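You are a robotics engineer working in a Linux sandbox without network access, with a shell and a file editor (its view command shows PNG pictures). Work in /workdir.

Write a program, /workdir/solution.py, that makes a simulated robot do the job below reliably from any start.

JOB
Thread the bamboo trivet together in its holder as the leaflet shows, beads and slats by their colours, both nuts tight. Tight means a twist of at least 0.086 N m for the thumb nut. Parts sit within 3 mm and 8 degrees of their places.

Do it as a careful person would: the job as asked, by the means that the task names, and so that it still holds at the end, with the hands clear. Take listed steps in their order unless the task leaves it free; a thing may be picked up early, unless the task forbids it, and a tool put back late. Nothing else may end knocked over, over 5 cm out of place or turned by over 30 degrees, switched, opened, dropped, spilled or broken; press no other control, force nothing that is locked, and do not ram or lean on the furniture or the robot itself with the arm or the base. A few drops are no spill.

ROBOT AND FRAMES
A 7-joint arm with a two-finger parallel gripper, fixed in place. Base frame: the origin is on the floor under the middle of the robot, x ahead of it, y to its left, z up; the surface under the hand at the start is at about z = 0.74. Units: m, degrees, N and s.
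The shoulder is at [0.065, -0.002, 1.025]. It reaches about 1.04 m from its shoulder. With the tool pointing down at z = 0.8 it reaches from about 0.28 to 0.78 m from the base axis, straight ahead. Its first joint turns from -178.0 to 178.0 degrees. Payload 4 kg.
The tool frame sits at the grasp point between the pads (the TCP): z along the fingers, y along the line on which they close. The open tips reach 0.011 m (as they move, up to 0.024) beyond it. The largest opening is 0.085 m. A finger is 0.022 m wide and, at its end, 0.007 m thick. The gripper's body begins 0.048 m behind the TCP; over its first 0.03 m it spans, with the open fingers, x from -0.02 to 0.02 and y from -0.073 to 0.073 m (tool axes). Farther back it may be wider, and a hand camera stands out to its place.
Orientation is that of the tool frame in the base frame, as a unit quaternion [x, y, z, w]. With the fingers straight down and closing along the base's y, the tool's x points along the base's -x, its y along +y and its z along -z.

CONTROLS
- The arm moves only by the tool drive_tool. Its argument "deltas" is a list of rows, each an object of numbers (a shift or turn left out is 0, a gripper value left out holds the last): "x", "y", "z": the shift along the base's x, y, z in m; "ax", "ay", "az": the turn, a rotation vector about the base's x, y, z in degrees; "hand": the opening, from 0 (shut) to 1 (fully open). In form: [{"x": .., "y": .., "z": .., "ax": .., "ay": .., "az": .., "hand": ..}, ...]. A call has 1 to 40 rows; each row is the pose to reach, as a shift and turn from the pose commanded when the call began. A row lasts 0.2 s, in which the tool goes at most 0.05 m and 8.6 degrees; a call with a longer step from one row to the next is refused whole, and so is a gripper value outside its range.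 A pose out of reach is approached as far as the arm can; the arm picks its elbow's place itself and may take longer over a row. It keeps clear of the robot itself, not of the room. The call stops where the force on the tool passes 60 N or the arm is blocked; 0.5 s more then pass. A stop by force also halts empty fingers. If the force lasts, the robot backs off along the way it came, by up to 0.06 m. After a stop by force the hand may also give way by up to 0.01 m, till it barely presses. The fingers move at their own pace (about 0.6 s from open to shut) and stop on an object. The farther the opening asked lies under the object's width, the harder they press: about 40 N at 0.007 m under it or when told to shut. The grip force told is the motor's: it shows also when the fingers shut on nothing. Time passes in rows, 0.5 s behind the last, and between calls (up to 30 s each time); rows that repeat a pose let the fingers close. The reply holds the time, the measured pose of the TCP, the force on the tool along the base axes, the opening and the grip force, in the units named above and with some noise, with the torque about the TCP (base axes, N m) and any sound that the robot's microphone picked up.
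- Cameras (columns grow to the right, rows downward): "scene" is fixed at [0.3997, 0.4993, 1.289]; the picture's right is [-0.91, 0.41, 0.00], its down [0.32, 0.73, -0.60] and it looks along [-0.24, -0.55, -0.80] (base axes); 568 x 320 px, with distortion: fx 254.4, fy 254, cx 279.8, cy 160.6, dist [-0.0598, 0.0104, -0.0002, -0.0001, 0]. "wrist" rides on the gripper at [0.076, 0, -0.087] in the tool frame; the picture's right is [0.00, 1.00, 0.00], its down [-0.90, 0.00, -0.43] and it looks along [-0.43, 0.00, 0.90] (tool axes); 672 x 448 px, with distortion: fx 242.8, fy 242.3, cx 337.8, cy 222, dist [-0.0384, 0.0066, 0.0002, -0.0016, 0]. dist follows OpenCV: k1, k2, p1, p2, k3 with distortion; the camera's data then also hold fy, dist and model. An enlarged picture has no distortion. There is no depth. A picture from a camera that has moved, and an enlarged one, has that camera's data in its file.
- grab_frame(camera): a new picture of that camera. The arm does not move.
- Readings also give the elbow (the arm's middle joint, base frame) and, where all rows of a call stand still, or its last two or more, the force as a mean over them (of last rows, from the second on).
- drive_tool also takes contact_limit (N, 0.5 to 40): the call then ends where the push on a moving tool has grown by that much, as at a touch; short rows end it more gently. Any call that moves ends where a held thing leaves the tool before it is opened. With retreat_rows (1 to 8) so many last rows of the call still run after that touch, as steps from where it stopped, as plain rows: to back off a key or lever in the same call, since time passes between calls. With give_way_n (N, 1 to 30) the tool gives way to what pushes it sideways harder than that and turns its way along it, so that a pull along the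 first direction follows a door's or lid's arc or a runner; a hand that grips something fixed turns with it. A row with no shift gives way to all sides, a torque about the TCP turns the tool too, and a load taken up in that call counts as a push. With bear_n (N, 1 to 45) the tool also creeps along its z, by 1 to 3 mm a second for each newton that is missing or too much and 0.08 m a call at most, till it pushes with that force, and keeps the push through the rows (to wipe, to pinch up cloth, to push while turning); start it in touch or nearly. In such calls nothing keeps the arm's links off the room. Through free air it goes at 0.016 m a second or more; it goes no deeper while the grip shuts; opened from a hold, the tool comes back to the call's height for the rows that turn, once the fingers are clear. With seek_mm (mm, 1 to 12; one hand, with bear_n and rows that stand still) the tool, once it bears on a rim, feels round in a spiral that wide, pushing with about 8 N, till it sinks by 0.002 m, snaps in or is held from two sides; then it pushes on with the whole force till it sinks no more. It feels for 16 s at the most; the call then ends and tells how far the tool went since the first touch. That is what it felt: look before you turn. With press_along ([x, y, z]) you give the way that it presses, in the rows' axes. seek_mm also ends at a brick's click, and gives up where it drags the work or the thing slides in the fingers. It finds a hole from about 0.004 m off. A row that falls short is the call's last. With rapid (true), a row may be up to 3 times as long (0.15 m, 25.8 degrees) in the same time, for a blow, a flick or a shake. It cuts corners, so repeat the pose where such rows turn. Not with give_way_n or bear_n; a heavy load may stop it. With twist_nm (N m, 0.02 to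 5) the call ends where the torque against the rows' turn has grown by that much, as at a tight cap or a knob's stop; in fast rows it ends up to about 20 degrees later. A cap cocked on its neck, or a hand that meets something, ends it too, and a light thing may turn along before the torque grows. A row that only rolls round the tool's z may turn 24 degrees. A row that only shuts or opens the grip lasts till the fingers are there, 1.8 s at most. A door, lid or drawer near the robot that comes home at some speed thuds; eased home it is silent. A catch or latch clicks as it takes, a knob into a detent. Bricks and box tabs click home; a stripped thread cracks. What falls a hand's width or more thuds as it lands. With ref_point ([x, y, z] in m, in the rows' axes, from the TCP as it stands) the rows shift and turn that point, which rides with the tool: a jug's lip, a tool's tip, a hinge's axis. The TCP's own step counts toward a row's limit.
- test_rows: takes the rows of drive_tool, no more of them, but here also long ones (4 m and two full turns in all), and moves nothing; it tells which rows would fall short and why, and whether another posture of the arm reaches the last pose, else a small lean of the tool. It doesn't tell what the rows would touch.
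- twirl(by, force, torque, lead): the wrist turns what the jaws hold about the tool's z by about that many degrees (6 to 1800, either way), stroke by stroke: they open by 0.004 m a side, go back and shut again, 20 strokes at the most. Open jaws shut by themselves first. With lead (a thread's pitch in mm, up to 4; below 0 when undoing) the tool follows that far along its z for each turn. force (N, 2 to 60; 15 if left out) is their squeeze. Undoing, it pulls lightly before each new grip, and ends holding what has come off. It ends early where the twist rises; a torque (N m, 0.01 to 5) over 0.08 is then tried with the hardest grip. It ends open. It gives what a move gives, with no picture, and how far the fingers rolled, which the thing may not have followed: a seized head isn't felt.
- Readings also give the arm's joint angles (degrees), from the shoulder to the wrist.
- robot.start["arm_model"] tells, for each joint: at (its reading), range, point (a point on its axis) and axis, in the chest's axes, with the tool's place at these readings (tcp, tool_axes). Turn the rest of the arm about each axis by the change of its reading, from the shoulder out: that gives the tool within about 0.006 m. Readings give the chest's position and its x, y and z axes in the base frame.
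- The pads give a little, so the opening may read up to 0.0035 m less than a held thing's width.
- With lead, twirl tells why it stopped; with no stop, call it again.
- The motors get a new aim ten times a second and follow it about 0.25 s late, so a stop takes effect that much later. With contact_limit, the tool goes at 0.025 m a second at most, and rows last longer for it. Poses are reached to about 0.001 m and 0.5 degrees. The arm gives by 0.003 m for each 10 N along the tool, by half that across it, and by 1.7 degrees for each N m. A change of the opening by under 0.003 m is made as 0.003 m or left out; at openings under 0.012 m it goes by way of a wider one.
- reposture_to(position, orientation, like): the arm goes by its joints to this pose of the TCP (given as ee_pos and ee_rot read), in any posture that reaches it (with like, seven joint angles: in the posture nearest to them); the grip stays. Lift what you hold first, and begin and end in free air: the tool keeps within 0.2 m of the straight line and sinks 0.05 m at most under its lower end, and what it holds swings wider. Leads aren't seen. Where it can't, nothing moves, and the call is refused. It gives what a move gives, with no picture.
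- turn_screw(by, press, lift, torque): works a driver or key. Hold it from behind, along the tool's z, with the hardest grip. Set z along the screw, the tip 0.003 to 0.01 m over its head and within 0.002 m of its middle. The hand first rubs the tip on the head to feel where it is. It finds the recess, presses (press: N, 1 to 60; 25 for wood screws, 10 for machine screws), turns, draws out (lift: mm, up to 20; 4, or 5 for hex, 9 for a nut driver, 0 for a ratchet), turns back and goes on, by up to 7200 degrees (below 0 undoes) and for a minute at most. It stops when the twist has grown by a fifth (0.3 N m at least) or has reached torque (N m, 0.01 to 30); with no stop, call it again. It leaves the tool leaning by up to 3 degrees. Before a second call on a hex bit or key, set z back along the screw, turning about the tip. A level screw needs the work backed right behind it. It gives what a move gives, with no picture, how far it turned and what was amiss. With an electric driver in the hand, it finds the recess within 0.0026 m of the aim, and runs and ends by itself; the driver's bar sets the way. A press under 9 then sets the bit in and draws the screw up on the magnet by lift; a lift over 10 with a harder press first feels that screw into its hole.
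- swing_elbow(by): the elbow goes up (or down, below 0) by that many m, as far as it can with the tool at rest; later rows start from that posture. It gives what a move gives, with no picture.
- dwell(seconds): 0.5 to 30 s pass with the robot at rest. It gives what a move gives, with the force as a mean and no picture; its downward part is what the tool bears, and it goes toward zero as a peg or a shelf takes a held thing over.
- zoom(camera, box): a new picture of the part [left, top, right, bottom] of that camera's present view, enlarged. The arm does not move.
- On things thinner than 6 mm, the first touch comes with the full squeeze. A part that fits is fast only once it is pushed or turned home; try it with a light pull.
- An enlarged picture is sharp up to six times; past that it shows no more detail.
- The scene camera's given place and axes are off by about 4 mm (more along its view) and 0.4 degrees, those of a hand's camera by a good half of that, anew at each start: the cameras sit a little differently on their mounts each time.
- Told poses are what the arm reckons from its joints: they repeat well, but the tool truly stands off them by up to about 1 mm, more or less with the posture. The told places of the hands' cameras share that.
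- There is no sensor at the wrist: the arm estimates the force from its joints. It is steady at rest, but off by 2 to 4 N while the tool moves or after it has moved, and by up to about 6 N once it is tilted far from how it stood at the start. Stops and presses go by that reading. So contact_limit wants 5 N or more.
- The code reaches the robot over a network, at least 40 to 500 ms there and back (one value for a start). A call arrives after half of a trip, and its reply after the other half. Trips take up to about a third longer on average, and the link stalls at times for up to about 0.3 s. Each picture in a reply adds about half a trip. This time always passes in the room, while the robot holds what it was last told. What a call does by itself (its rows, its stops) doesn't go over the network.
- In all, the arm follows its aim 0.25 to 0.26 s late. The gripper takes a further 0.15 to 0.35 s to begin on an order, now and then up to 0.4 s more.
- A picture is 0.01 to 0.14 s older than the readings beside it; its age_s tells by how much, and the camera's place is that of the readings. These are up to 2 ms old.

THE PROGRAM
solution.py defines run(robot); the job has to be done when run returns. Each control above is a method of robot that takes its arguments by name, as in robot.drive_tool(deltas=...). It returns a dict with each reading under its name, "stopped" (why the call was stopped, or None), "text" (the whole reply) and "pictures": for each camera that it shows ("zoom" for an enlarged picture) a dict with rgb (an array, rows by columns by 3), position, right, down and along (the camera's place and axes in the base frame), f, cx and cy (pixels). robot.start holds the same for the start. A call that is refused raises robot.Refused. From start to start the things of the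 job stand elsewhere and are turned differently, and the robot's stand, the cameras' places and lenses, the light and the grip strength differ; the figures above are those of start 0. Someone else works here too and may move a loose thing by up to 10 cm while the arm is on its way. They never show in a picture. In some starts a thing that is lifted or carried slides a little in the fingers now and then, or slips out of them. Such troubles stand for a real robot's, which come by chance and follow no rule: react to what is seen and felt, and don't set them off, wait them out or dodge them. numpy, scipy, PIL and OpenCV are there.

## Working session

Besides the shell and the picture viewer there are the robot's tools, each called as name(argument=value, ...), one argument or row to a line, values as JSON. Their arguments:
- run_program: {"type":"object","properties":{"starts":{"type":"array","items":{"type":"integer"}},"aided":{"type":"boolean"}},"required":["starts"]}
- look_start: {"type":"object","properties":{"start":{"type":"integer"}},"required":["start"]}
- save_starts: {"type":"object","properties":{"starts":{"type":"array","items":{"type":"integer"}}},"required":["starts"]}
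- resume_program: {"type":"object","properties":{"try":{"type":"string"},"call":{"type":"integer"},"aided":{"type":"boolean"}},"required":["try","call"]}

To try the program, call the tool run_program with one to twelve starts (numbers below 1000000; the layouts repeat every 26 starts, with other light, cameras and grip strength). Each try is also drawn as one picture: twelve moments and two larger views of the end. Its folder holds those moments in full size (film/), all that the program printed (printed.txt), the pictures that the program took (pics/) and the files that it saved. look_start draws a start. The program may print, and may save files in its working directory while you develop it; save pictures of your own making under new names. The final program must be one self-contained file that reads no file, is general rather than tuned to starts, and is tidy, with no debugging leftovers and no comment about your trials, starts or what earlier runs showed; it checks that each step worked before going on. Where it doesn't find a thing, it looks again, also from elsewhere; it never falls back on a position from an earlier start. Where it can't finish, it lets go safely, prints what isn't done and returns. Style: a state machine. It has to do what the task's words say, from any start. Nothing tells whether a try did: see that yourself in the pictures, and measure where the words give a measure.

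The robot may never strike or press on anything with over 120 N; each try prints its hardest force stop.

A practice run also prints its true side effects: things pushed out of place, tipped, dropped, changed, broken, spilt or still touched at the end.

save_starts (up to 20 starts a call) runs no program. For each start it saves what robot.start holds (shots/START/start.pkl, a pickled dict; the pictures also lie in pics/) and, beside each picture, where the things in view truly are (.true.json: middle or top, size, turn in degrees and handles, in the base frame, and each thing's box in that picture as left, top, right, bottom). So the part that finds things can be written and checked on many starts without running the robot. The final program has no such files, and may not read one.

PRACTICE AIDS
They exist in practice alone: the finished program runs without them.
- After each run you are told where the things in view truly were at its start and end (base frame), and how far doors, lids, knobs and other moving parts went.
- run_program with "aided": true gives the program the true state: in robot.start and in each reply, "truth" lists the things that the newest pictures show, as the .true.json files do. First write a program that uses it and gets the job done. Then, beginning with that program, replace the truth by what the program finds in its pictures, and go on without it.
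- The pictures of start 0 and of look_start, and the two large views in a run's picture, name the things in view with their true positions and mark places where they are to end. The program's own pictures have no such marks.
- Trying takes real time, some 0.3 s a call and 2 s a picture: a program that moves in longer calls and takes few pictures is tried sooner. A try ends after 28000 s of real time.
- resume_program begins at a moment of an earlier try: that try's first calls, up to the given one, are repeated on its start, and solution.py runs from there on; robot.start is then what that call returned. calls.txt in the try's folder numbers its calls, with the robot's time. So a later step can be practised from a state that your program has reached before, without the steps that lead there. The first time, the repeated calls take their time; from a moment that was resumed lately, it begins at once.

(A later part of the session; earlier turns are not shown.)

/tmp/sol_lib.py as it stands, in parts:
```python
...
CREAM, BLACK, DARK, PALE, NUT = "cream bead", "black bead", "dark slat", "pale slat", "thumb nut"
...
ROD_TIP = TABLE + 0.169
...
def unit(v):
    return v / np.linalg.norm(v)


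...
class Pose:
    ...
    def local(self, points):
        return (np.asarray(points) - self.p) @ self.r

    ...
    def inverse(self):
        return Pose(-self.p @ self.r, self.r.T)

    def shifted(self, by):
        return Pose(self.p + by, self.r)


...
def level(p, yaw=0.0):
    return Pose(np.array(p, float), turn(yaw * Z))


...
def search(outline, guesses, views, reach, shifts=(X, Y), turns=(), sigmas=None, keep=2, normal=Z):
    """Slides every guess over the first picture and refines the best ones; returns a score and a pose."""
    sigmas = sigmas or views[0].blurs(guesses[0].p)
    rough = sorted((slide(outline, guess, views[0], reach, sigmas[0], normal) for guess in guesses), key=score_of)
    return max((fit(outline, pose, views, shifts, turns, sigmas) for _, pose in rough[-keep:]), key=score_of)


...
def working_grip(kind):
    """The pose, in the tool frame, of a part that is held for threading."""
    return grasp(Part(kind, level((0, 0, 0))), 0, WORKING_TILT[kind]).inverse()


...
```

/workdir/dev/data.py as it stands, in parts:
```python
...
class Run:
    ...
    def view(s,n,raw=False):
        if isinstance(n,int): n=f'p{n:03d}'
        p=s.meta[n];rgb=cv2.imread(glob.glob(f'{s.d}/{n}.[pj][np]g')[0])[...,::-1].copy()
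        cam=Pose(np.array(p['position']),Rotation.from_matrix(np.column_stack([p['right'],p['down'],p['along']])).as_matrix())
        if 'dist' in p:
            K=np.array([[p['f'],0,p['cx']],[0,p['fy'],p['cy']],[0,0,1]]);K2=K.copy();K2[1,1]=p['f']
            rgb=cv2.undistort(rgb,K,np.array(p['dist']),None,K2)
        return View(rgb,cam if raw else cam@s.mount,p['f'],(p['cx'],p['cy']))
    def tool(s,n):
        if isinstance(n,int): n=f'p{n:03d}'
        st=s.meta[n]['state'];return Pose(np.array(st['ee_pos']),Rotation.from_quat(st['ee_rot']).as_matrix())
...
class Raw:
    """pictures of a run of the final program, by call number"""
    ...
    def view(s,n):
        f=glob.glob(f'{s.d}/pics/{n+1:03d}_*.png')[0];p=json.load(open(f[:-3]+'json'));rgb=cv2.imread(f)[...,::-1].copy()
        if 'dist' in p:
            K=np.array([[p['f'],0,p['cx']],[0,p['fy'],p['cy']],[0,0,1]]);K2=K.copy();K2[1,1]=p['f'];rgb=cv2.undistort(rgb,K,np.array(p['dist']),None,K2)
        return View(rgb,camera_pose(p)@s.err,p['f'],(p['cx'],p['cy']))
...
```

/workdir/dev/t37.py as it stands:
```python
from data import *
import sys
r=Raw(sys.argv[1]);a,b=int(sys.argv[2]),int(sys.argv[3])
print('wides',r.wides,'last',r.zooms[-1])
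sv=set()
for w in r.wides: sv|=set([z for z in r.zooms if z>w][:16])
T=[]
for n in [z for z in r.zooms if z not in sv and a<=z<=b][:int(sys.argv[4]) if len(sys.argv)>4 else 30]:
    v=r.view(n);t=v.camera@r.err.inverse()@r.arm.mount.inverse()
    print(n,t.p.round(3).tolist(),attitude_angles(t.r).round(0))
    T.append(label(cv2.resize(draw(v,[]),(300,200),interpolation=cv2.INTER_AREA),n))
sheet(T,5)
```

View /workdir/dev/a.png

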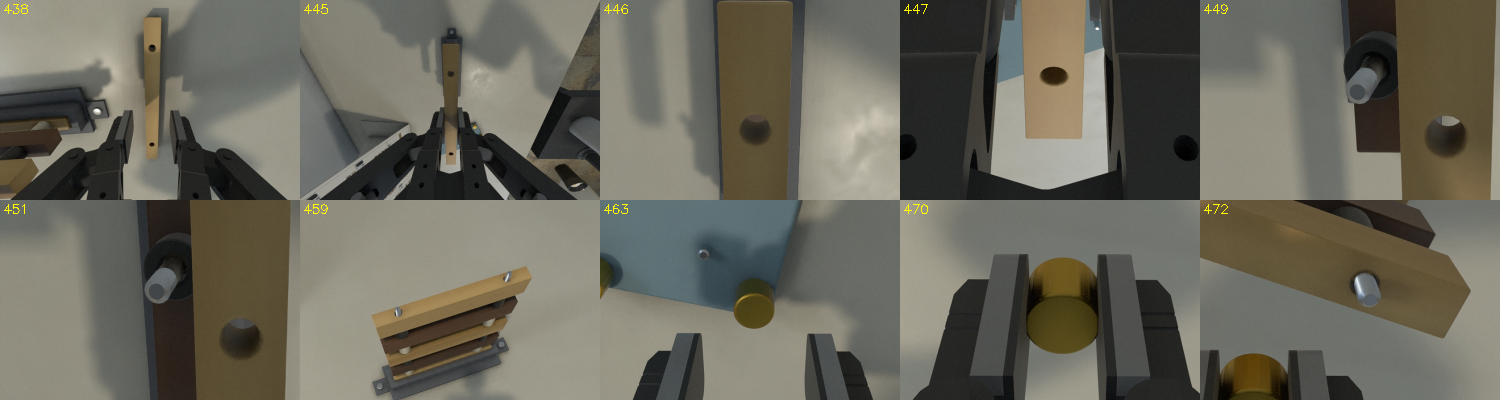

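```bash
cd /workdir/dev; python3 t37.py 048_start10424 473 505 5; python3 - <<'E'
from data import *
r=Raw('048_start10424');tool=lambda v:v.camera@r.err.inverse()@r.arm.mount.inverse()
v=r.view(470);t=tool(v);e=t@working_grip(NUT);sight=unit(e.p-v.camera.p)
s,p=search(nut_outline,[e.shifted(d*sight) for d in (-.004,0,.004)],[v],.008,(X,Y,Z),keep=4,normal=sight);print('pads',r.pads,'held',s,t.local(p.p)*1000,working_grip(NUT).p*1000)
tip=np.array([.59,-.279,ROD_TIP]);s,p=search(partial(rod_outline,length=.0065),[level(tip+u*Z) for u in np.linspace(-.003,.0045,6)],[r.view(472),r.view(474)],.007,(X,Y,Z),keep=6);print('rod',s,p.p*1000)
E
grep -h "^sunk" ../runs/0[234]*/log.txt | awk '{printf "%.1f\n",$3}' | sort -n | uniq -c | awk '{printf "%s:%s ",$2,$1}'; echo; grep -A8 "STATE SET_NUT" ../runs/042_start5218/log.txt | sed -e 's/ q \[[^]]*\]//' | cut -c1-210 | head -8
```

```text
wides [5, 104, 544, 606] last 657
474 [0.582, -0.304, 0.945] [20.  0.  0.]
485 [0.588, -0.277, 0.994] [35.  0.  0.]
487 [0.561, -0.266, 0.948] [35.  0.  0.]
489 [0.588, -0.304, 0.948] [35.  0.  1.]
pads 0.9276610824955968 held 0.901465253855144 [-0.38 -0.02 17.21] [ 0.  -0.  19.8]
rod 0.866816388862045 [ 588.24 -277.47  912.1 ]
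0.3:1 1.4:2 1.7:1 1.8:1 2.0:1 2.2:2 2.3:2 2.4:3 2.5:1 2.6:7 2.7:1 2.8:1 2.9:4 3.0:7 3.1:5 3.2:4 3.3:5 3.4:7 3.5:2 3.6:5 3.7:2 3.8:9 3.9:4 4.0:4 4.1:4 4.2:2 4.3:1 4.5:2 4.6:2 
STATE SET_NUT [('thumb nut', -1)]
  #536 959 drive 8 [540.7, -279.5, 933.2] [19.7, -0.0, -0.1] F [-0.6, 0.6, 1.9] w 0.0149 21.2 stopped in row 7: the force on the tool changed by as much as was asked; the commanded pose now lies on the row's li
sunk True 2.368
  #537 964.6 drive 25 [539.7, -279.1, 932.4] [-140.0, -0.0, 0.3] F [3.4, 1.1, 3.4] w 0.0144 20.6
  #538 966 drive 4 [539.5, -279.1, 932.4] [-160.0, -0.1, 0.2] F [0.4, 1.4, 4.2] w 0.0144 20.7
  #539 967.6 drive 3 [539.5, -279.3, 931.6] [-160.0, -0.1, 0.2] F [0.7, 2.1, 1.9] w 0.0228 0.1
STATE TIGHTEN [('thumb nut', -1)]
  #540 968.8 drive 3 [540.1, -279.6, 933.5] [-160.0, -0.1, 0.2] F [1.0, 2.1, 1.0] w 0.0228 0
```

View /workdir/dev/a.png

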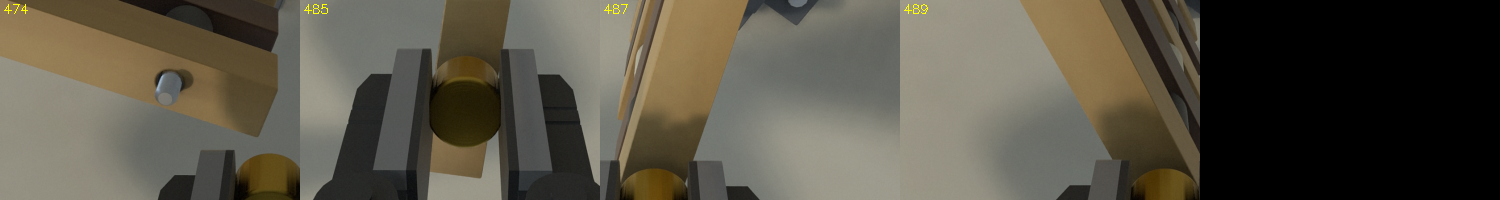

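```bash
cd /workdir/dev; python3 - <<'E'
import glob,re,numpy as np
np.set_printoptions(precision=1,suppress=True,linewidth=200)
R=[]
for f in sorted(glob.glob('/workdir/runs/0[234]*/log.txt')):
    z=rod=held=None
    for l in open(f):
        m=re.match(r'  #\d+ \S+ drive \d+ \[\S+ \S+ ([\d.]+)\]',l)
        if m: z=float(m[1])
        if l.startswith(('rod','held')):
            v=float(l[l.index('[')+1:l.index(']')].split()[2])
            if l[0]=='r': rod=v
            else: held=v
        if l.startswith('sunk') and rod is not None: R.append((z,909-(z-26.3),909-(z-held-6.5),909+rod-(z-held-6.5),int(f[14:17])))
R=np.array(R);print(len(R))
for i,n in enumerate(('tool z','by nominal grip','by seen grip','by seen grip and tip')): s=np.sort(R[:,i]);print(n,'sd %.2f'%s.std(),'median %.1f'%np.median(s),s[:7],s[-5:])
print(R[np.argsort(R[:,1])[:5]])
E
```

```text
92
tool z sd 0.70 median 932.9 [930.6 931.8 931.9 932.3 932.3 932.4 932.5] [933.9 935.3 935.6 935.7 935.9]
by nominal grip sd 0.70 median 2.4 [-0.6 -0.4 -0.3  0.   1.4  1.4  1.4] [3.  3.  3.4 3.5 4.7]
by seen grip sd 0.75 median 2.7 [-0.3  0.   0.3  0.8  1.3  1.3  1.8] [3.6 3.7 3.7 3.8 3.8]
by seen grip and tip sd 0.72 median 3.6 [1.4 1.4 1.6 1.7 1.8 2.2 2.3] [4.5 4.6 4.6 4.6 5.1]
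[[935.9  -0.6  -0.3   1.4  28. ]
 [935.7  -0.4   0.3   1.6  29. ]
 [935.6  -0.3   0.    1.8  21. ]
 [935.3   0.    0.8   1.7  26. ]
 [933.9   1.4   2.9   3.1  47. ]]
```

```bash
cd /workdir/dev && ls && cat src/g_job.py
```

```text
a.png
b.png
build.sh
data.py
e1.py
e2.py
e3.py
e4.py
e5.py
e6.py
ed.py
ev.py
final_031.py
final_038.py
final_043.py
final_044.py
final_048.py
held.py
known.pkl
layouts.png
leaflets.png
lg.py
m.py
mk.py
mkknown.py
mounts.pkl
parks.py
posture.pkl
r.py
r1.py
r2.py
s1.py
s2.py
s3.py
s4.py
s5.py
s6.py
s7.py
scenes0.png
scenes1.png
scenes2.png
sheet032.png
slatcol.pkl
slips.py
src
src_021
src_026
src_027pre
src_028
src_030
src_031
src_036
src_038
src_043
src_044
src_048
stats.py
survey.py
survey2.py
t1.py
t10.py
t11.py
t12.py
t13.py
t14.py
t15.py
t16.py
t17.py
t18.py
t19.py
t2.py
t20.py
t21.py
t22.py
t23.py
t24.py
t25.py
t26.py
t27.py
t28.py
t29.py
t3.py
t30.py
t31.py
t32.py
t33.py
t34.py
t35.py
t36.py
t37.py
t38.py
t39.py
t4.py
t40.py
t41.py
t42.py
t43.py
t44.py
t5.py
t6.py
t7.py
t8.py
t9.py
wrists0.png
wrists1.png
wrists2.png
xlib.py
# -------------------------------------------------------------------------- the state machine

STATIONS = ((0.48, 0.14, 5), (0.66, 0.14, 25), (0.66, -0.40, 25), (0.48, -0.40, 5))   # camera's x, y; tilt
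STATION_SHIFTS = ((0.0, 0.0), (-0.05, 0.06), (0.05, -0.06), (-0.08, -0.12), (0.02, 0.14))
SURVEY_HEIGHT = TABLE + 0.45
TILES = [(u, v, u + 207, v + 138) for u in (141, 327) for v in (0, 120)]
PADS_BOX = (192, 200, 480, 392)

LOWEST_RELEASE = {**dict.fromkeys(BEADS, ROD_TIP - 0.1105), **dict.fromkeys(SLATS, ROD_TIP - 0.071)}
WIGGLES = (0.002, 0.002, 0.0025, 0.003, 0.0035, 0.002)
PITCH = 0.0008
THREAD_TURNS = 2160
TWISTS = 5 * (0.13,) + 4 * (0.11,)   # all over the 0.086 N m that count as tight; less once the pads slip
SETBACKS_PER_PART = 12
TRIES_TO_RETIRE = 3


class State(Enum):
    CALIBRATE = auto()
    SURVEY = auto()
    INSPECT = auto()
    CHOOSE = auto()
    EXAMINE = auto()
    APPROACH = auto()
    TAKE = auto()
    PARK = auto()
    ALIGN = auto()
    THREAD = auto()
    SET_NUT = auto()
    TIGHTEN = auto()
    CHECK = auto()
    REGRIP = auto()
    PRESS = auto()
    RECOVER = auto()
    RETIRE = auto()
    END = auto()


class Assembly:
    """Each state has a method of its name, which returns the next state."""

    def __init__(self, robot):
        self.robot = robot
        self.arm, self.bench = Arm(robot), Bench()
        self.planner = Planner(self.arm, self.bench)
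        self.todo = [(kind, side) for kind in LEAFLET_STEPS for side in ((0,) if kind in SLATS else (-1, 1))]
        self.surveys = self.setbacks = self.approaches = self.alignments = self.mendings = 0
        self.part = None           # the loose part that is being fetched
        self.hold = None           # how it is to be taken
        self.grip = None           # its pose in the tool frame, once it is held
        self.line = None           # its pose in line with the rods' tips, once it is brought there
        self.threaded = False      # whether it is on the rods, so that it must not be lifted
        self.rolled = 0.0          # how far a nut has been turned
        self.tight = False

    def run(self):
        state = State.CALIBRATE
        while state is not State.END:
            dbg('STATE', state.name, self.todo[:1])  #D
            try:
                state = getattr(self, state.name.lower())()
            except (Mishap, self.robot.Refused) as trouble:
                print(f"{state.name.lower()}: {trouble}")
                dbg('MISHAP', trouble)  #D
                self.setbacks += 1
                state = State.RECOVER if self.setbacks < SETBACKS_PER_PART + TRIES_TO_RETIRE else State.END
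        missing = ", ".join(kind for kind, _ in self.todo)
        print(f"Not done: {missing}." if missing else "The trivet is threaded and both nuts are tight.")

    @property
    def kind(self):
        return self.todo[0][0]

    @property
    def seat(self):
        """Where the middle of the present part is to end."""
        on_frame = self.bench.frame.place(self.todo[0][1] * ROD_OFFSET * X)
        return at_height(on_frame, self.bench.stack_top + HALF[self.kind][2])

    def tool_at(self, p, yaw):
        """The tool pose that has the held part upright at this place."""
        return level(p, yaw) @ self.grip.inverse()

    def on_line(self, underside, turned=0.0):
        """The tool pose that has the held part in line with the rods, its underside at this height."""
        middle = at_height(self.line.p, underside + HALF[self.kind][2])
        return self.tool_at(middle, heading(self.line.r[:, 0]) + turned)

    def underside(self):
        return (self.arm.pose @ self.grip).p[2] - HALF[self.kind][2]

    def go(self, goal, opening=None):
        """Goes to the goal; a part is carried no higher than need be."""
        height = TRAVEL_HEIGHT
        if self.arm.holding:
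            height = self.planner.crossing_height(goal, Box(self.grip, HALF[self.kind]))
        self.arm.go(goal, opening, height)

    def expect_held(self):
        if not self.arm.holding:
            raise Mishap(f"the {self.kind} is not in the fingers")

    # ---- looking round

    def station(self, x, y, tilt, yaw=0.0):
        dx, dy = STATION_SHIFTS[self.surveys % len(STATION_SHIFTS)]
        eye, rotation = np.array([x + dx, y + dy, SURVEY_HEIGHT]), attitude(yaw, tilt)
        return self.arm.within_reach(Pose(eye - rotation @ self.arm.mount.p, rotation))

    def calibrate(self):
        """Learns how the camera sits on its mount from where it sees the open finger pads."""
        self.arm.reposture(self.station(*STATIONS[0]))
        results = []
        for station in STATIONS:
            self.arm.go(self.station(*station), FULL_OPENING)
            view, tool = self.arm.zoom(PADS_BOX), self.arm.pose
            sight = unit(tool.p - view.camera.p)
            guesses = [tool.shifted(depth * sight) for depth in np.linspace(-0.012, 0.012, 25)]
            score, seen = search(pads_outline, guesses, [view], 0.009, (X, Y, Z), [sight],
                                 sigmas=(2.0, 1.2), keep=3, normal=view.camera.r[:, 2])
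            results.append((score, view.camera.inverse() @ tool @ seen.inverse() @ view.camera))
            dbg('pads', score, results[-1][1].p * 1000)  #D
            if score > 0.85:
                break
        self.arm.mount_error = max(results, key=score_of)[1]
        return State.SURVEY

    def survey(self):
        """Maps the leaflet, the board, the holder and all loose parts, each time from other places."""
        bench, views = self.bench, []
        self.arm.go(self.station(0.60, 0.14, 52, 15), FULL_OPENING)
        bench.leaflet = find_leaflet(self.arm.wide_look()) or bench.leaflet
        for station in STATIONS:
            self.arm.go(self.station(*station))
            views += [self.arm.zoom(tile) for tile in TILES]
        self.surveys += 1
        if not bench.leaflet:
            raise Mishap("the leaflet was not found")
        if bench.stack_top < FRAME_TOP + 0.02:
            bench.frame = find_frame(TopView(views, bench.leaflet_boxes()), views) or bench.frame
        if not bench.frame:
            raise Mishap("the holder was not found")
        top = TopView(views, bench.leaflet_boxes() + bench.holder_boxes())
        bench.board = find_board(top, views, bench) or bench.board
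        if not bench.board:
            raise Mishap("the bead board was not found")
        bench.parts = standing_slats(views, bench) + find_slats(top, views, bench)
        bench.parts += find_small_parts(views, bench, bench.large_boxes())
        dbg('frame', bench.frame.p, heading(bench.frame.r[:, 0]), *bench.parts)  #D
        return State.INSPECT if self.setbacks and self.kind not in SLATS else State.CHOOSE

    def side_look(self, place, sides, radius):
        """A slanting picture of a place, from one of these sides if possible and else from the robot's."""
        eyes = [place + 0.16 * turn(side * Z) @ X + up * Z
                for group in (sides, (180, 135, -135, 100, -100)) for up in (0.2, 0.26, 0.32) for side in group]
        self.go(self.planner.vantage(place, eyes), 0.04)
        return self.arm.look(place, radius + 0.015)

    def inspect(self):
        """Looks whether a lost bead or nut has come down on the work itself."""
        sides = np.roll((180, 130, -130), self.setbacks)
        view = self.side_look(at_height(self.bench.frame.p, self.bench.stack_top), sides, ROD_OFFSET + 0.01)
        stray = find_stray(*self.todo[0], view, self.bench)
        if stray:
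            self.bench.parts.append(stray)
        return State.CHOOSE

    def look_closely(self):
        """Renews what is known of the small parts round the present one; returns the picture."""
        place = self.part.pose.p
        view = self.arm.look(place, 0.038)
        seen = find_small_parts([view], self.bench, self.bench.large_boxes())
        self.bench.parts = seen + [
            part for part in self.bench.parts if part is not self.part
            and all(gap(part.pose.p, new.pose.p) > 0.011 for new in seen)]
        matches = (part for part in seen if part.kind == self.kind and gap(part.pose.p, place) < 0.011)
        self.part = next(matches, None)
        dbg('close', *seen)  #D
        return view

    def look_again(self):
        """Measures the present part once more; returns whether it shows as it did."""
        part = self.part
        view = self.arm.look(part.pose.p, HALF[part.kind][0] + 0.025).without_palm()
        guesses = [Pose(part.pose.p, turn(yaw * Z) @ part.pose.r) for yaw in np.linspace(-6, 6, 13)]
        part.score, part.pose = search(OUTLINE[part.kind], guesses, [view], 0.009, turns=[Z])
        upright_slat = part.kind in SLATS and not part.turns_needed
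        if upright_slat:
            part.score, part.pose = fit_lengthwise(slat_outline, part.pose, [view])
        dbg('again', part)  #D
        colour_shows = upright_slat and angle_between(view.camera.p - part.pose.p, Z) < 35
        return part.score > 0.45 and (not colour_shows or slat_kind([view], part.pose) == part.kind)

    # ---- fetching a part

    def choose(self):
        self.approaches += 1
        if self.approaches > 3 * SETBACKS_PER_PART:
            return State.RETIRE
        parts = [part for part in self.bench.parts if part.kind == self.kind]
        choice = self.planner.pick([part for part in parts if part.is_stray]) or self.planner.pick(parts)
        if not choice:
            raise Mishap(f"no {self.kind} was found within reach")
        self.part, self.hold = choice
        dbg('chosen', self.part, attitude_angles(self.hold.tool.r), self.hold.opening)  #D
        return State.EXAMINE if self.kind not in SLATS and self.part.turns_needed == 1 else State.APPROACH

    def replan(self):
        """Plans the hold anew for the part as it was last seen; returns whether there is one."""
        choice = self.planner.pick([self.part])
        if choice:
            self.hold = choice[1]
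        return bool(choice)

    def examine(self):
        """Looks slantwise at the end of a lying bead or nut, to be sure which way it points."""
        middle, axis = self.part.pose.p, self.part.pose.r[:, 2]
        eyes = [middle + 0.13 * turn(side * Z) @ axis + 0.2 * Z for side in (0, 180, 35, -35, 145, -145)]
        self.go(self.planner.vantage(middle, eyes), 0.04)
        view = self.look_closely()
        if not self.part:
            return State.CHOOSE
        if self.kind == NUT:
            if abs(self.part.pose.r[:, 2] @ unit(view.camera.p - middle)) < 0.3:
                return State.CHOOSE
            self.part.pose = with_closed_end(self.part.pose, view)
        return State.APPROACH if self.replan() else State.CHOOSE

    def hover(self, hold, opening=None):
        """Brings the hand over a hold; if it does not get there, other holds come first next time."""
        try:
            self.go(hold.hover, opening)
        except Mishap:
            self.planner.failed.append(hold.tool)
            raise

    def approach(self):
        """Hovers over the part and measures it from there, till the hand is in place to go down."""
        for _ in range(3):
            self.hover(self.hold, self.hold.opening)
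            before, planned = Part(self.kind, self.part.pose), self.hold
            if self.kind in SLATS or self.part.turns_needed == 1 or self.part.is_stray:
                if not self.look_again():
                    raise Mishap(f"no {self.kind} shows where one was seen")
            else:
                sure = self.part.score > 0.5
                view = self.look_closely()
                if not self.part or self.part.turns_needed == 1:
                    return State.SURVEY if sure and not self.part else State.CHOOSE
                if self.kind == NUT:
                    self.part.pose = with_closed_end(self.part.pose, view)
            moved = Hold(self.part.pose @ before.pose.inverse() @ planned.tool, planned.opening)
            boxes = self.bench.obstacles(apart_from=self.part)
            if self.part.turns_needed == before.turns_needed and self.planner.has_room(moved, boxes, 0.0005):
                self.hold = moved
            elif not self.replan():
                return State.CHOOSE
            if gap(self.hold.tool.p, planned.tool.p) < 0.008 and turned_by(self.hold.tool, planned.tool) < 8:
                return State.TAKE
        self.planner.failed.append(self.hold.tool)
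        return State.CHOOSE

    def take(self):
        """Grips the part, makes sure by the opening that it is held alone and as it was seen, and lifts it."""
        arm, hold, part = self.arm, self.hold, self.part
        arm.move(hold.tool.shifted(0.022 * Z))
        if arm.move(hold.tool, step=0.005, limit=8):
            if arm.pose.p[2] > hold.tool.p[2] + 0.003:
                self.planner.failed.append(hold.tool)
                raise Mishap(f"the fingers met something beside the {self.kind}")
            arm.move(arm.aim.shifted(0.0015 * Z))
        arm.shut()
        excess = arm.reply["grip_width"] - part.width(hold.tool.r[:, 1])
        if not arm.holding or excess > 0.0008 or (self.kind in SLATS and excess < -0.0048):
            self.planner.failed.append(hold.tool)
            arm.open_to(hold.opening)
            raise Mishap(f"the fingers did not close to the {self.kind}'s width")
        self.bench.parts = [other for other in self.bench.parts if other is not part]
        yaw, tilt, _ = attitude_angles(hold.tool.r)
        level_axis = part.pose.r[:, np.argmin(np.abs(part.pose.r[2]))]
        along_pads = turn(wrap(yaw - heading(level_axis), 90) * Z) @ part.pose.r
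        rotation = attitude(yaw, tilt).T @ (along_pads if part.turns_needed else turn(yaw * Z))
        self.grip = Pose(arm.pose.local(part.pose.p) * (1, 0, 1), rotation)
        self.alignments = self.rolled = 0
        arm.move(hold.hover, step=0.015)
        self.expect_held()
        return State.ALIGN if not part.turns_needed and self.held_well() else State.PARK

    def held_well(self):
        """Whether the part sits in the fingers as it must for threading."""
        ideal = working_grip(self.kind)
        return (np.linalg.norm(self.grip.p - ideal.p) < (0.008 if self.kind in SLATS else 0.005)
                and angle_between(self.grip.r[:, 2], ideal.r[:, 2]) < 3)

    def measure_grip(self):
        """Finds the held part in the fingers, where it may have slid; returns whether it was made out."""
        self.expect_held()
        tool, outline = self.arm.pose, OUTLINE[self.kind]
        expected = tool @ self.grip
        view = self.arm.look(expected.p, 1.6 * HALF[self.kind][0])
        hinge, sight = tool.r[:, 1], unit(expected.p - view.camera.p)
        slants, turns = (range(-18, 19, 3), [hinge]) if self.kind in SLATS else ([0], [])
        depths = np.outer((-0.004, 0.0, 0.004), sight)
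        guesses = [Pose(expected.p + depth, turn(slant * hinge) @ expected.r)
                   for slant, depth in product(slants, depths)]
        score, pose = search(outline, guesses, [view], 0.008, (X, Y, Z), turns, keep=4, normal=sight)
        dbg('held', score, tool.local(pose.p) * 1000, angle_between(pose.r[:, 2], expected.r[:, 2]))  #D
        if self.kind in SLATS:
            pose = fit_lengthwise(outline, pose, [view], (X, Y, Z), [hinge])[1]
            views = [self.arm.look(pose.place((side * 0.062, 0, 0.010)), 0.02) for side in (1, -1)]
            score, pose = max((fit(outline, pose.shifted(depth), views, (X, Y, Z), [hinge, Z], (6.0, 3.0, 1.5))
                               for depth in depths), key=score_of)
            dbg('held', score, tool.local(pose.p) * 1000, angle_between(pose.r[:, 2], expected.r[:, 2]))  #D
        if score > 0.45:
            self.grip = tool.inverse() @ (with_closed_end(pose, view) if self.kind == NUT else pose)
        return score > 0.45

    def park(self):
        """Sets the held part down on a free spot, turned so that it can be taken better."""
        parking = self.planner.parking(self.kind, self.grip)
        if not parking:
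            raise Mishap(f"no room to set the {self.kind} down")
        part, hold = parking
        dbg('parking', part, attitude_angles(hold.tool.r))  #D
        self.hover(hold)
        self.expect_held()
        self.arm.move(hold.tool, step=0.004, limit=6)
        self.arm.open_to(hold.opening)
        self.arm.move(hold.hover, step=0.015)
        self.bench.parts.append(part)
        self.line = None
        return State.SURVEY if self.alignments > 2 else State.CHOOSE

    # ---- putting it on

    def sight_rod(self, side, yaw, offsets):
        """Measures a rod's tip with the held part beside it, so that the camera's errors cancel."""
        tip = at_height(self.bench.frame.place(side * ROD_OFFSET * X), ROD_TIP)
        views = []
        for offset in offsets:
            self.arm.move(self.tool_at(level(tip, yaw).place((*offset, HALF[self.kind][2] + 0.012)), yaw))
            views.append(self.arm.look(tip, 0.01))
        outline = partial(rod_outline, length=min(0.022, ROD_TIP - self.bench.stack_top - 0.0005))
        heights, shifts = (np.linspace(-0.003, 0.0045, 6), (X, Y, Z)) if len(views) > 1 else ([0], (X, Y))
        score, pose = search(outline, [level(tip + up * Z) for up in heights], views, 0.007, shifts, keep=6)
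        dbg('rod', score, (pose.p - tip) * 1000)  #D
        if score < 0.45:
            raise Mishap("the rod's tip was not made out")
        return pose.p

    def align(self):
        """Brings the part to the rods and measures both with the hand in the same attitude."""
        self.alignments += 1
        if self.alignments > 2:
            return State.PARK
        along = heading(self.bench.frame.r[:, 0])
        if self.kind in SLATS:
            yaw = along - 180
        elif self.kind == NUT:
            yaw = along - 70 + 15 * (self.setbacks % 3)
        else:
            yaw = self.planner.threading_yaw(self.grip, self.seat, self.setbacks)
        self.line = level(at_height(self.seat, ROD_TIP), yaw)
        self.go(self.arm.above(self.on_line(ROD_TIP)))
        if not (self.measure_grip() and self.held_well()):
            return State.PARK
        if self.kind in SLATS:
            left, right = (self.sight_rod(side, yaw, [(-ROD_OFFSET, -0.018)]) for side in (1, -1))
            self.line = level((left + right) / 2, heading(right - left))
            self.bench.frame = level(at_height(self.line.p, FRAME_TOP), heading(left - right))
        else:
            offsets = [(-0.014, 0.024), (-0.014, -0.024)] if self.kind == NUT else [(-0.019, 0.0)]
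            self.line = level(self.sight_rod(self.todo[0][1], yaw, offsets), yaw)
        self.arm.move(self.on_line(self.line.p[2] + 0.012), self.on_line(self.line.p[2] + 0.003), step=0.01)
        return State.SET_NUT if self.kind == NUT else State.THREAD

    def wiggle(self, radius):
        """Leads the part round a small loop, twisting it and bearing lightly, so that it slips off an edge."""
        start, poses = self.underside(), []
        for angle in range(0, 541, 30):
            size = min(1.0, (540 - angle) / 210)
            tool = self.on_line(start - 0.0008 - 0.001 * angle / 540, size * np.sin(np.radians(2.5 * angle)))
            poses.append(tool.shifted(size * radius * turn(angle * Z) @ X))
        self.arm.move(*poses)

    def thread(self):
        """Feeds the part over the tips and past the step below the thread, and lets it down."""
        arm = self.arm
        release = self.on_line(self.bench.stack_top + 0.001)
        release.p[2] = max(release.p[2], LOWEST_RELEASE[self.kind])
        for radius in WIGGLES:
            arm.move(release, step=0.0035, limit=6 if self.underside() > ROD_SHOULDER - 0.008 else 10)
            self.expect_held()
            if self.underside() > ROD_SHOULDER + 0.006 and not self.threaded:
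                raise Mishap(f"the {self.kind} met the rod's tip")
            self.threaded = True
            if arm.pose.p[2] < release.p[2] + 0.004:
                break
            dbg('caught', self.underside())  #D
            self.wiggle(radius)
        dbg('let go', (arm.pose.p[2] - release.p[2]) * 1000)  #D
        arm.open_to(0.026)
        arm.rise()
        return State.CHECK

    def set_nut(self):
        """Sets the nut on the rod's tip and gives it half a turn about its own axis."""
        arm, deep = self.arm, self.on_line(ROD_TIP - 0.009)
        arm.move(deep, step=0.002, limit=6)
        if self.underside() > ROD_TIP - 0.0018:
            dbg('caught', self.underside())  #D
            self.wiggle(0.002)
            arm.move(deep, step=0.002, limit=6)
        self.expect_held()
        start = self.underside()
        dbg('sunk', True, (ROD_TIP - start) * 1000)  #D
        if not 0.001 < ROD_TIP - start < 0.0055:
            # Turning back first makes sure that the thread lets go of the nut.
            arm.move(*(self.on_line(start + PITCH * angle / 120, angle) for angle in range(15, 91, 15)))
            raise Mishap("the nut did not sink onto the rod")
        self.threaded, self.rolled = True, 180
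        arm.move(*(self.on_line(start - 0.0007 - PITCH * angle / 360, -angle) for angle in range(20, 181, 20)))
        arm.open_to(0.023)
        return State.TIGHTEN

    def twirl(self, **arguments):
        """Centres the open fingers on the nut and turns it; returns how far, and whether the twist rose."""
        height = self.seat[2] + 0.021 + PITCH * max(THREAD_TURNS - self.rolled, 0) / 360
        around = Pose(at_height(self.line.p, height), attitude(attitude_angles(self.arm.aim.r)[0]))
        self.arm.move(self.arm.above(around, self.arm.aim.p[2]), around, step=0.01)
        reply = self.arm.call("twirl", **arguments)
        self.arm.aim = self.arm.pose
        return abs(reply.get("fingers rolled", 0)), "torque asked" in (reply["stopped"] or "")

    def tighten(self):
        """Runs the nut down till a fresh grip meets the full twist at once."""
        if gap(self.arm.pose.p, self.line.p) > 0.02:
            self.go(self.arm.above(self.on_line(ROD_TIP)), 0.026)
        for twist in TWISTS:
            angle, resisted = self.twirl(by=1800, torque=twist, lead=1000 * PITCH)
            self.rolled += angle
            dbg('rolled', self.rolled, resisted)  #D
            if resisted and angle < 45:
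                break
        else:
            raise Mishap("the nut has not come tight")
        if self.rolled < 0.7 * THREAD_TURNS:
            self.twirl(by=-min(self.rolled + 360, 1800), lead=-1000 * PITCH)
            self.threaded, self.rolled = False, 0
            raise Mishap("the nut jammed before it was down")
        self.tight = True
        self.arm.rise(SWING_HEIGHT)
        self.arm.reposture(Pose(self.arm.aim.p, attitude(self.arm.bearing(self.seat))))
        return State.CHECK

    def check(self):
        """Looks from the side whether the part sits in its place, or else has stuck at the step."""
        kind, seat = self.kind, Pose(self.seat, self.bench.frame.r)
        step = at_height(seat.p, ROD_SHOULDER + HALF[kind][2])
        stuck = [Pose(step - ROD_OFFSET * np.radians(abs(slant)) * Z, seat.r @ turn(slant * Y))
                 for slant in ((0, 4, -4) if kind in SLATS else (0,))]
        covered = kind != NUT
        for sides in ((150, 120, 30), (-30, 30, 0), (-150, 180, 60)):
            view = self.side_look(seat.p, sides, HALF[kind][0])
            if shows_on_rods(kind, seat, view):
                return State.TIGHTEN if kind == NUT and not self.tight else self.step_done()
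            covered = covered and rods_covered(kind, seat, view)
            if kind != NUT and self.mendings < 4:
                view = self.side_look(step, sides, HALF[kind][0])
                if any(shows_on_rods(kind, pose, view) for pose in stuck):
                    return State.REGRIP
                if kind in SLATS and self.threaded and self.mendings < 3:
                    return State.PRESS
        if covered or self.tight:
            return self.step_done()
        self.line, self.threaded = None, False
        raise Mishap(f"the {kind} is not on the rods")

    def step_done(self):
        kind, side = self.todo.pop(0)
        if side >= 0:
            self.bench.stack_top += 2 * HALF[kind][2]
        self.setbacks = self.approaches = self.mendings = 0
        self.line, self.threaded, self.tight = None, False, False
        return State.CHOOSE if self.todo else State.RETIRE

    def regrip(self):
        """Takes hold of a part that has stuck at the step."""
        self.mendings += 1
        self.grip, self.threaded = working_grip(self.kind), True
        tool = self.on_line(ROD_SHOULDER - 0.001)
        self.go(self.arm.above(tool), 0.03)
        self.arm.move(tool, step=0.005, limit=8)
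        self.arm.shut()
        self.expect_held()
        return State.THREAD

    def press(self):
        """Frees a cocked slat by pushing each end down in turn, with the fingertips astride the rod."""
        self.mendings += 1
        grip, top = working_grip(CREAM), self.seat[2] + HALF[self.kind][2]
        for side in (1, -1):
            place = at_height(self.bench.frame.place(side * ROD_OFFSET * X), top + 0.005)
            yaw = self.planner.threading_yaw(grip, place, self.setbacks)
            over, down = (level(p, yaw) @ grip.inverse() for p in (at_height(place, ROD_TIP + 0.03), place))
            self.go(over, 0.016)
            self.arm.move(down, step=0.005, limit=10)
            dbg('pressed', (self.arm.pose.p[2] - down.p[2]) * 1000)  #D
            self.arm.move(over, step=0.02)
        return State.CHECK

    # ---- trouble, and the end

    def recover(self):
        """Draws the hand straight up and takes up the work where it now stands."""
        arm = self.arm
        arm.call("dwell", seconds=1)
        if (self.threaded or not arm.holding) and arm.reply["grip_width"] < 0.02:
            arm.open_to(0.024)
        if arm.aim.p[2] < TRAVEL_HEIGHT - HOVER:
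            arm.move(arm.aim.shifted(HOVER * Z), step=0.01)
        arm.rise()
        if self.setbacks >= SETBACKS_PER_PART or not self.todo:
            return State.RETIRE
        if arm.holding:
            return State.PARK if self.part.turns_needed else State.ALIGN
        return State.CHECK if self.line else State.SURVEY

    def retire(self):
        """Puts down whatever is held and takes the hand clear."""
        if self.arm.holding:
            self.park()
        if self.bench.frame:
            self.arm.go(Pose(at_height(self.bench.frame.p - 0.17 * X, TRAVEL_HEIGHT + 0.03), attitude(0, 25)))
        return State.END


def run(robot):
    Assembly(robot).run()
```

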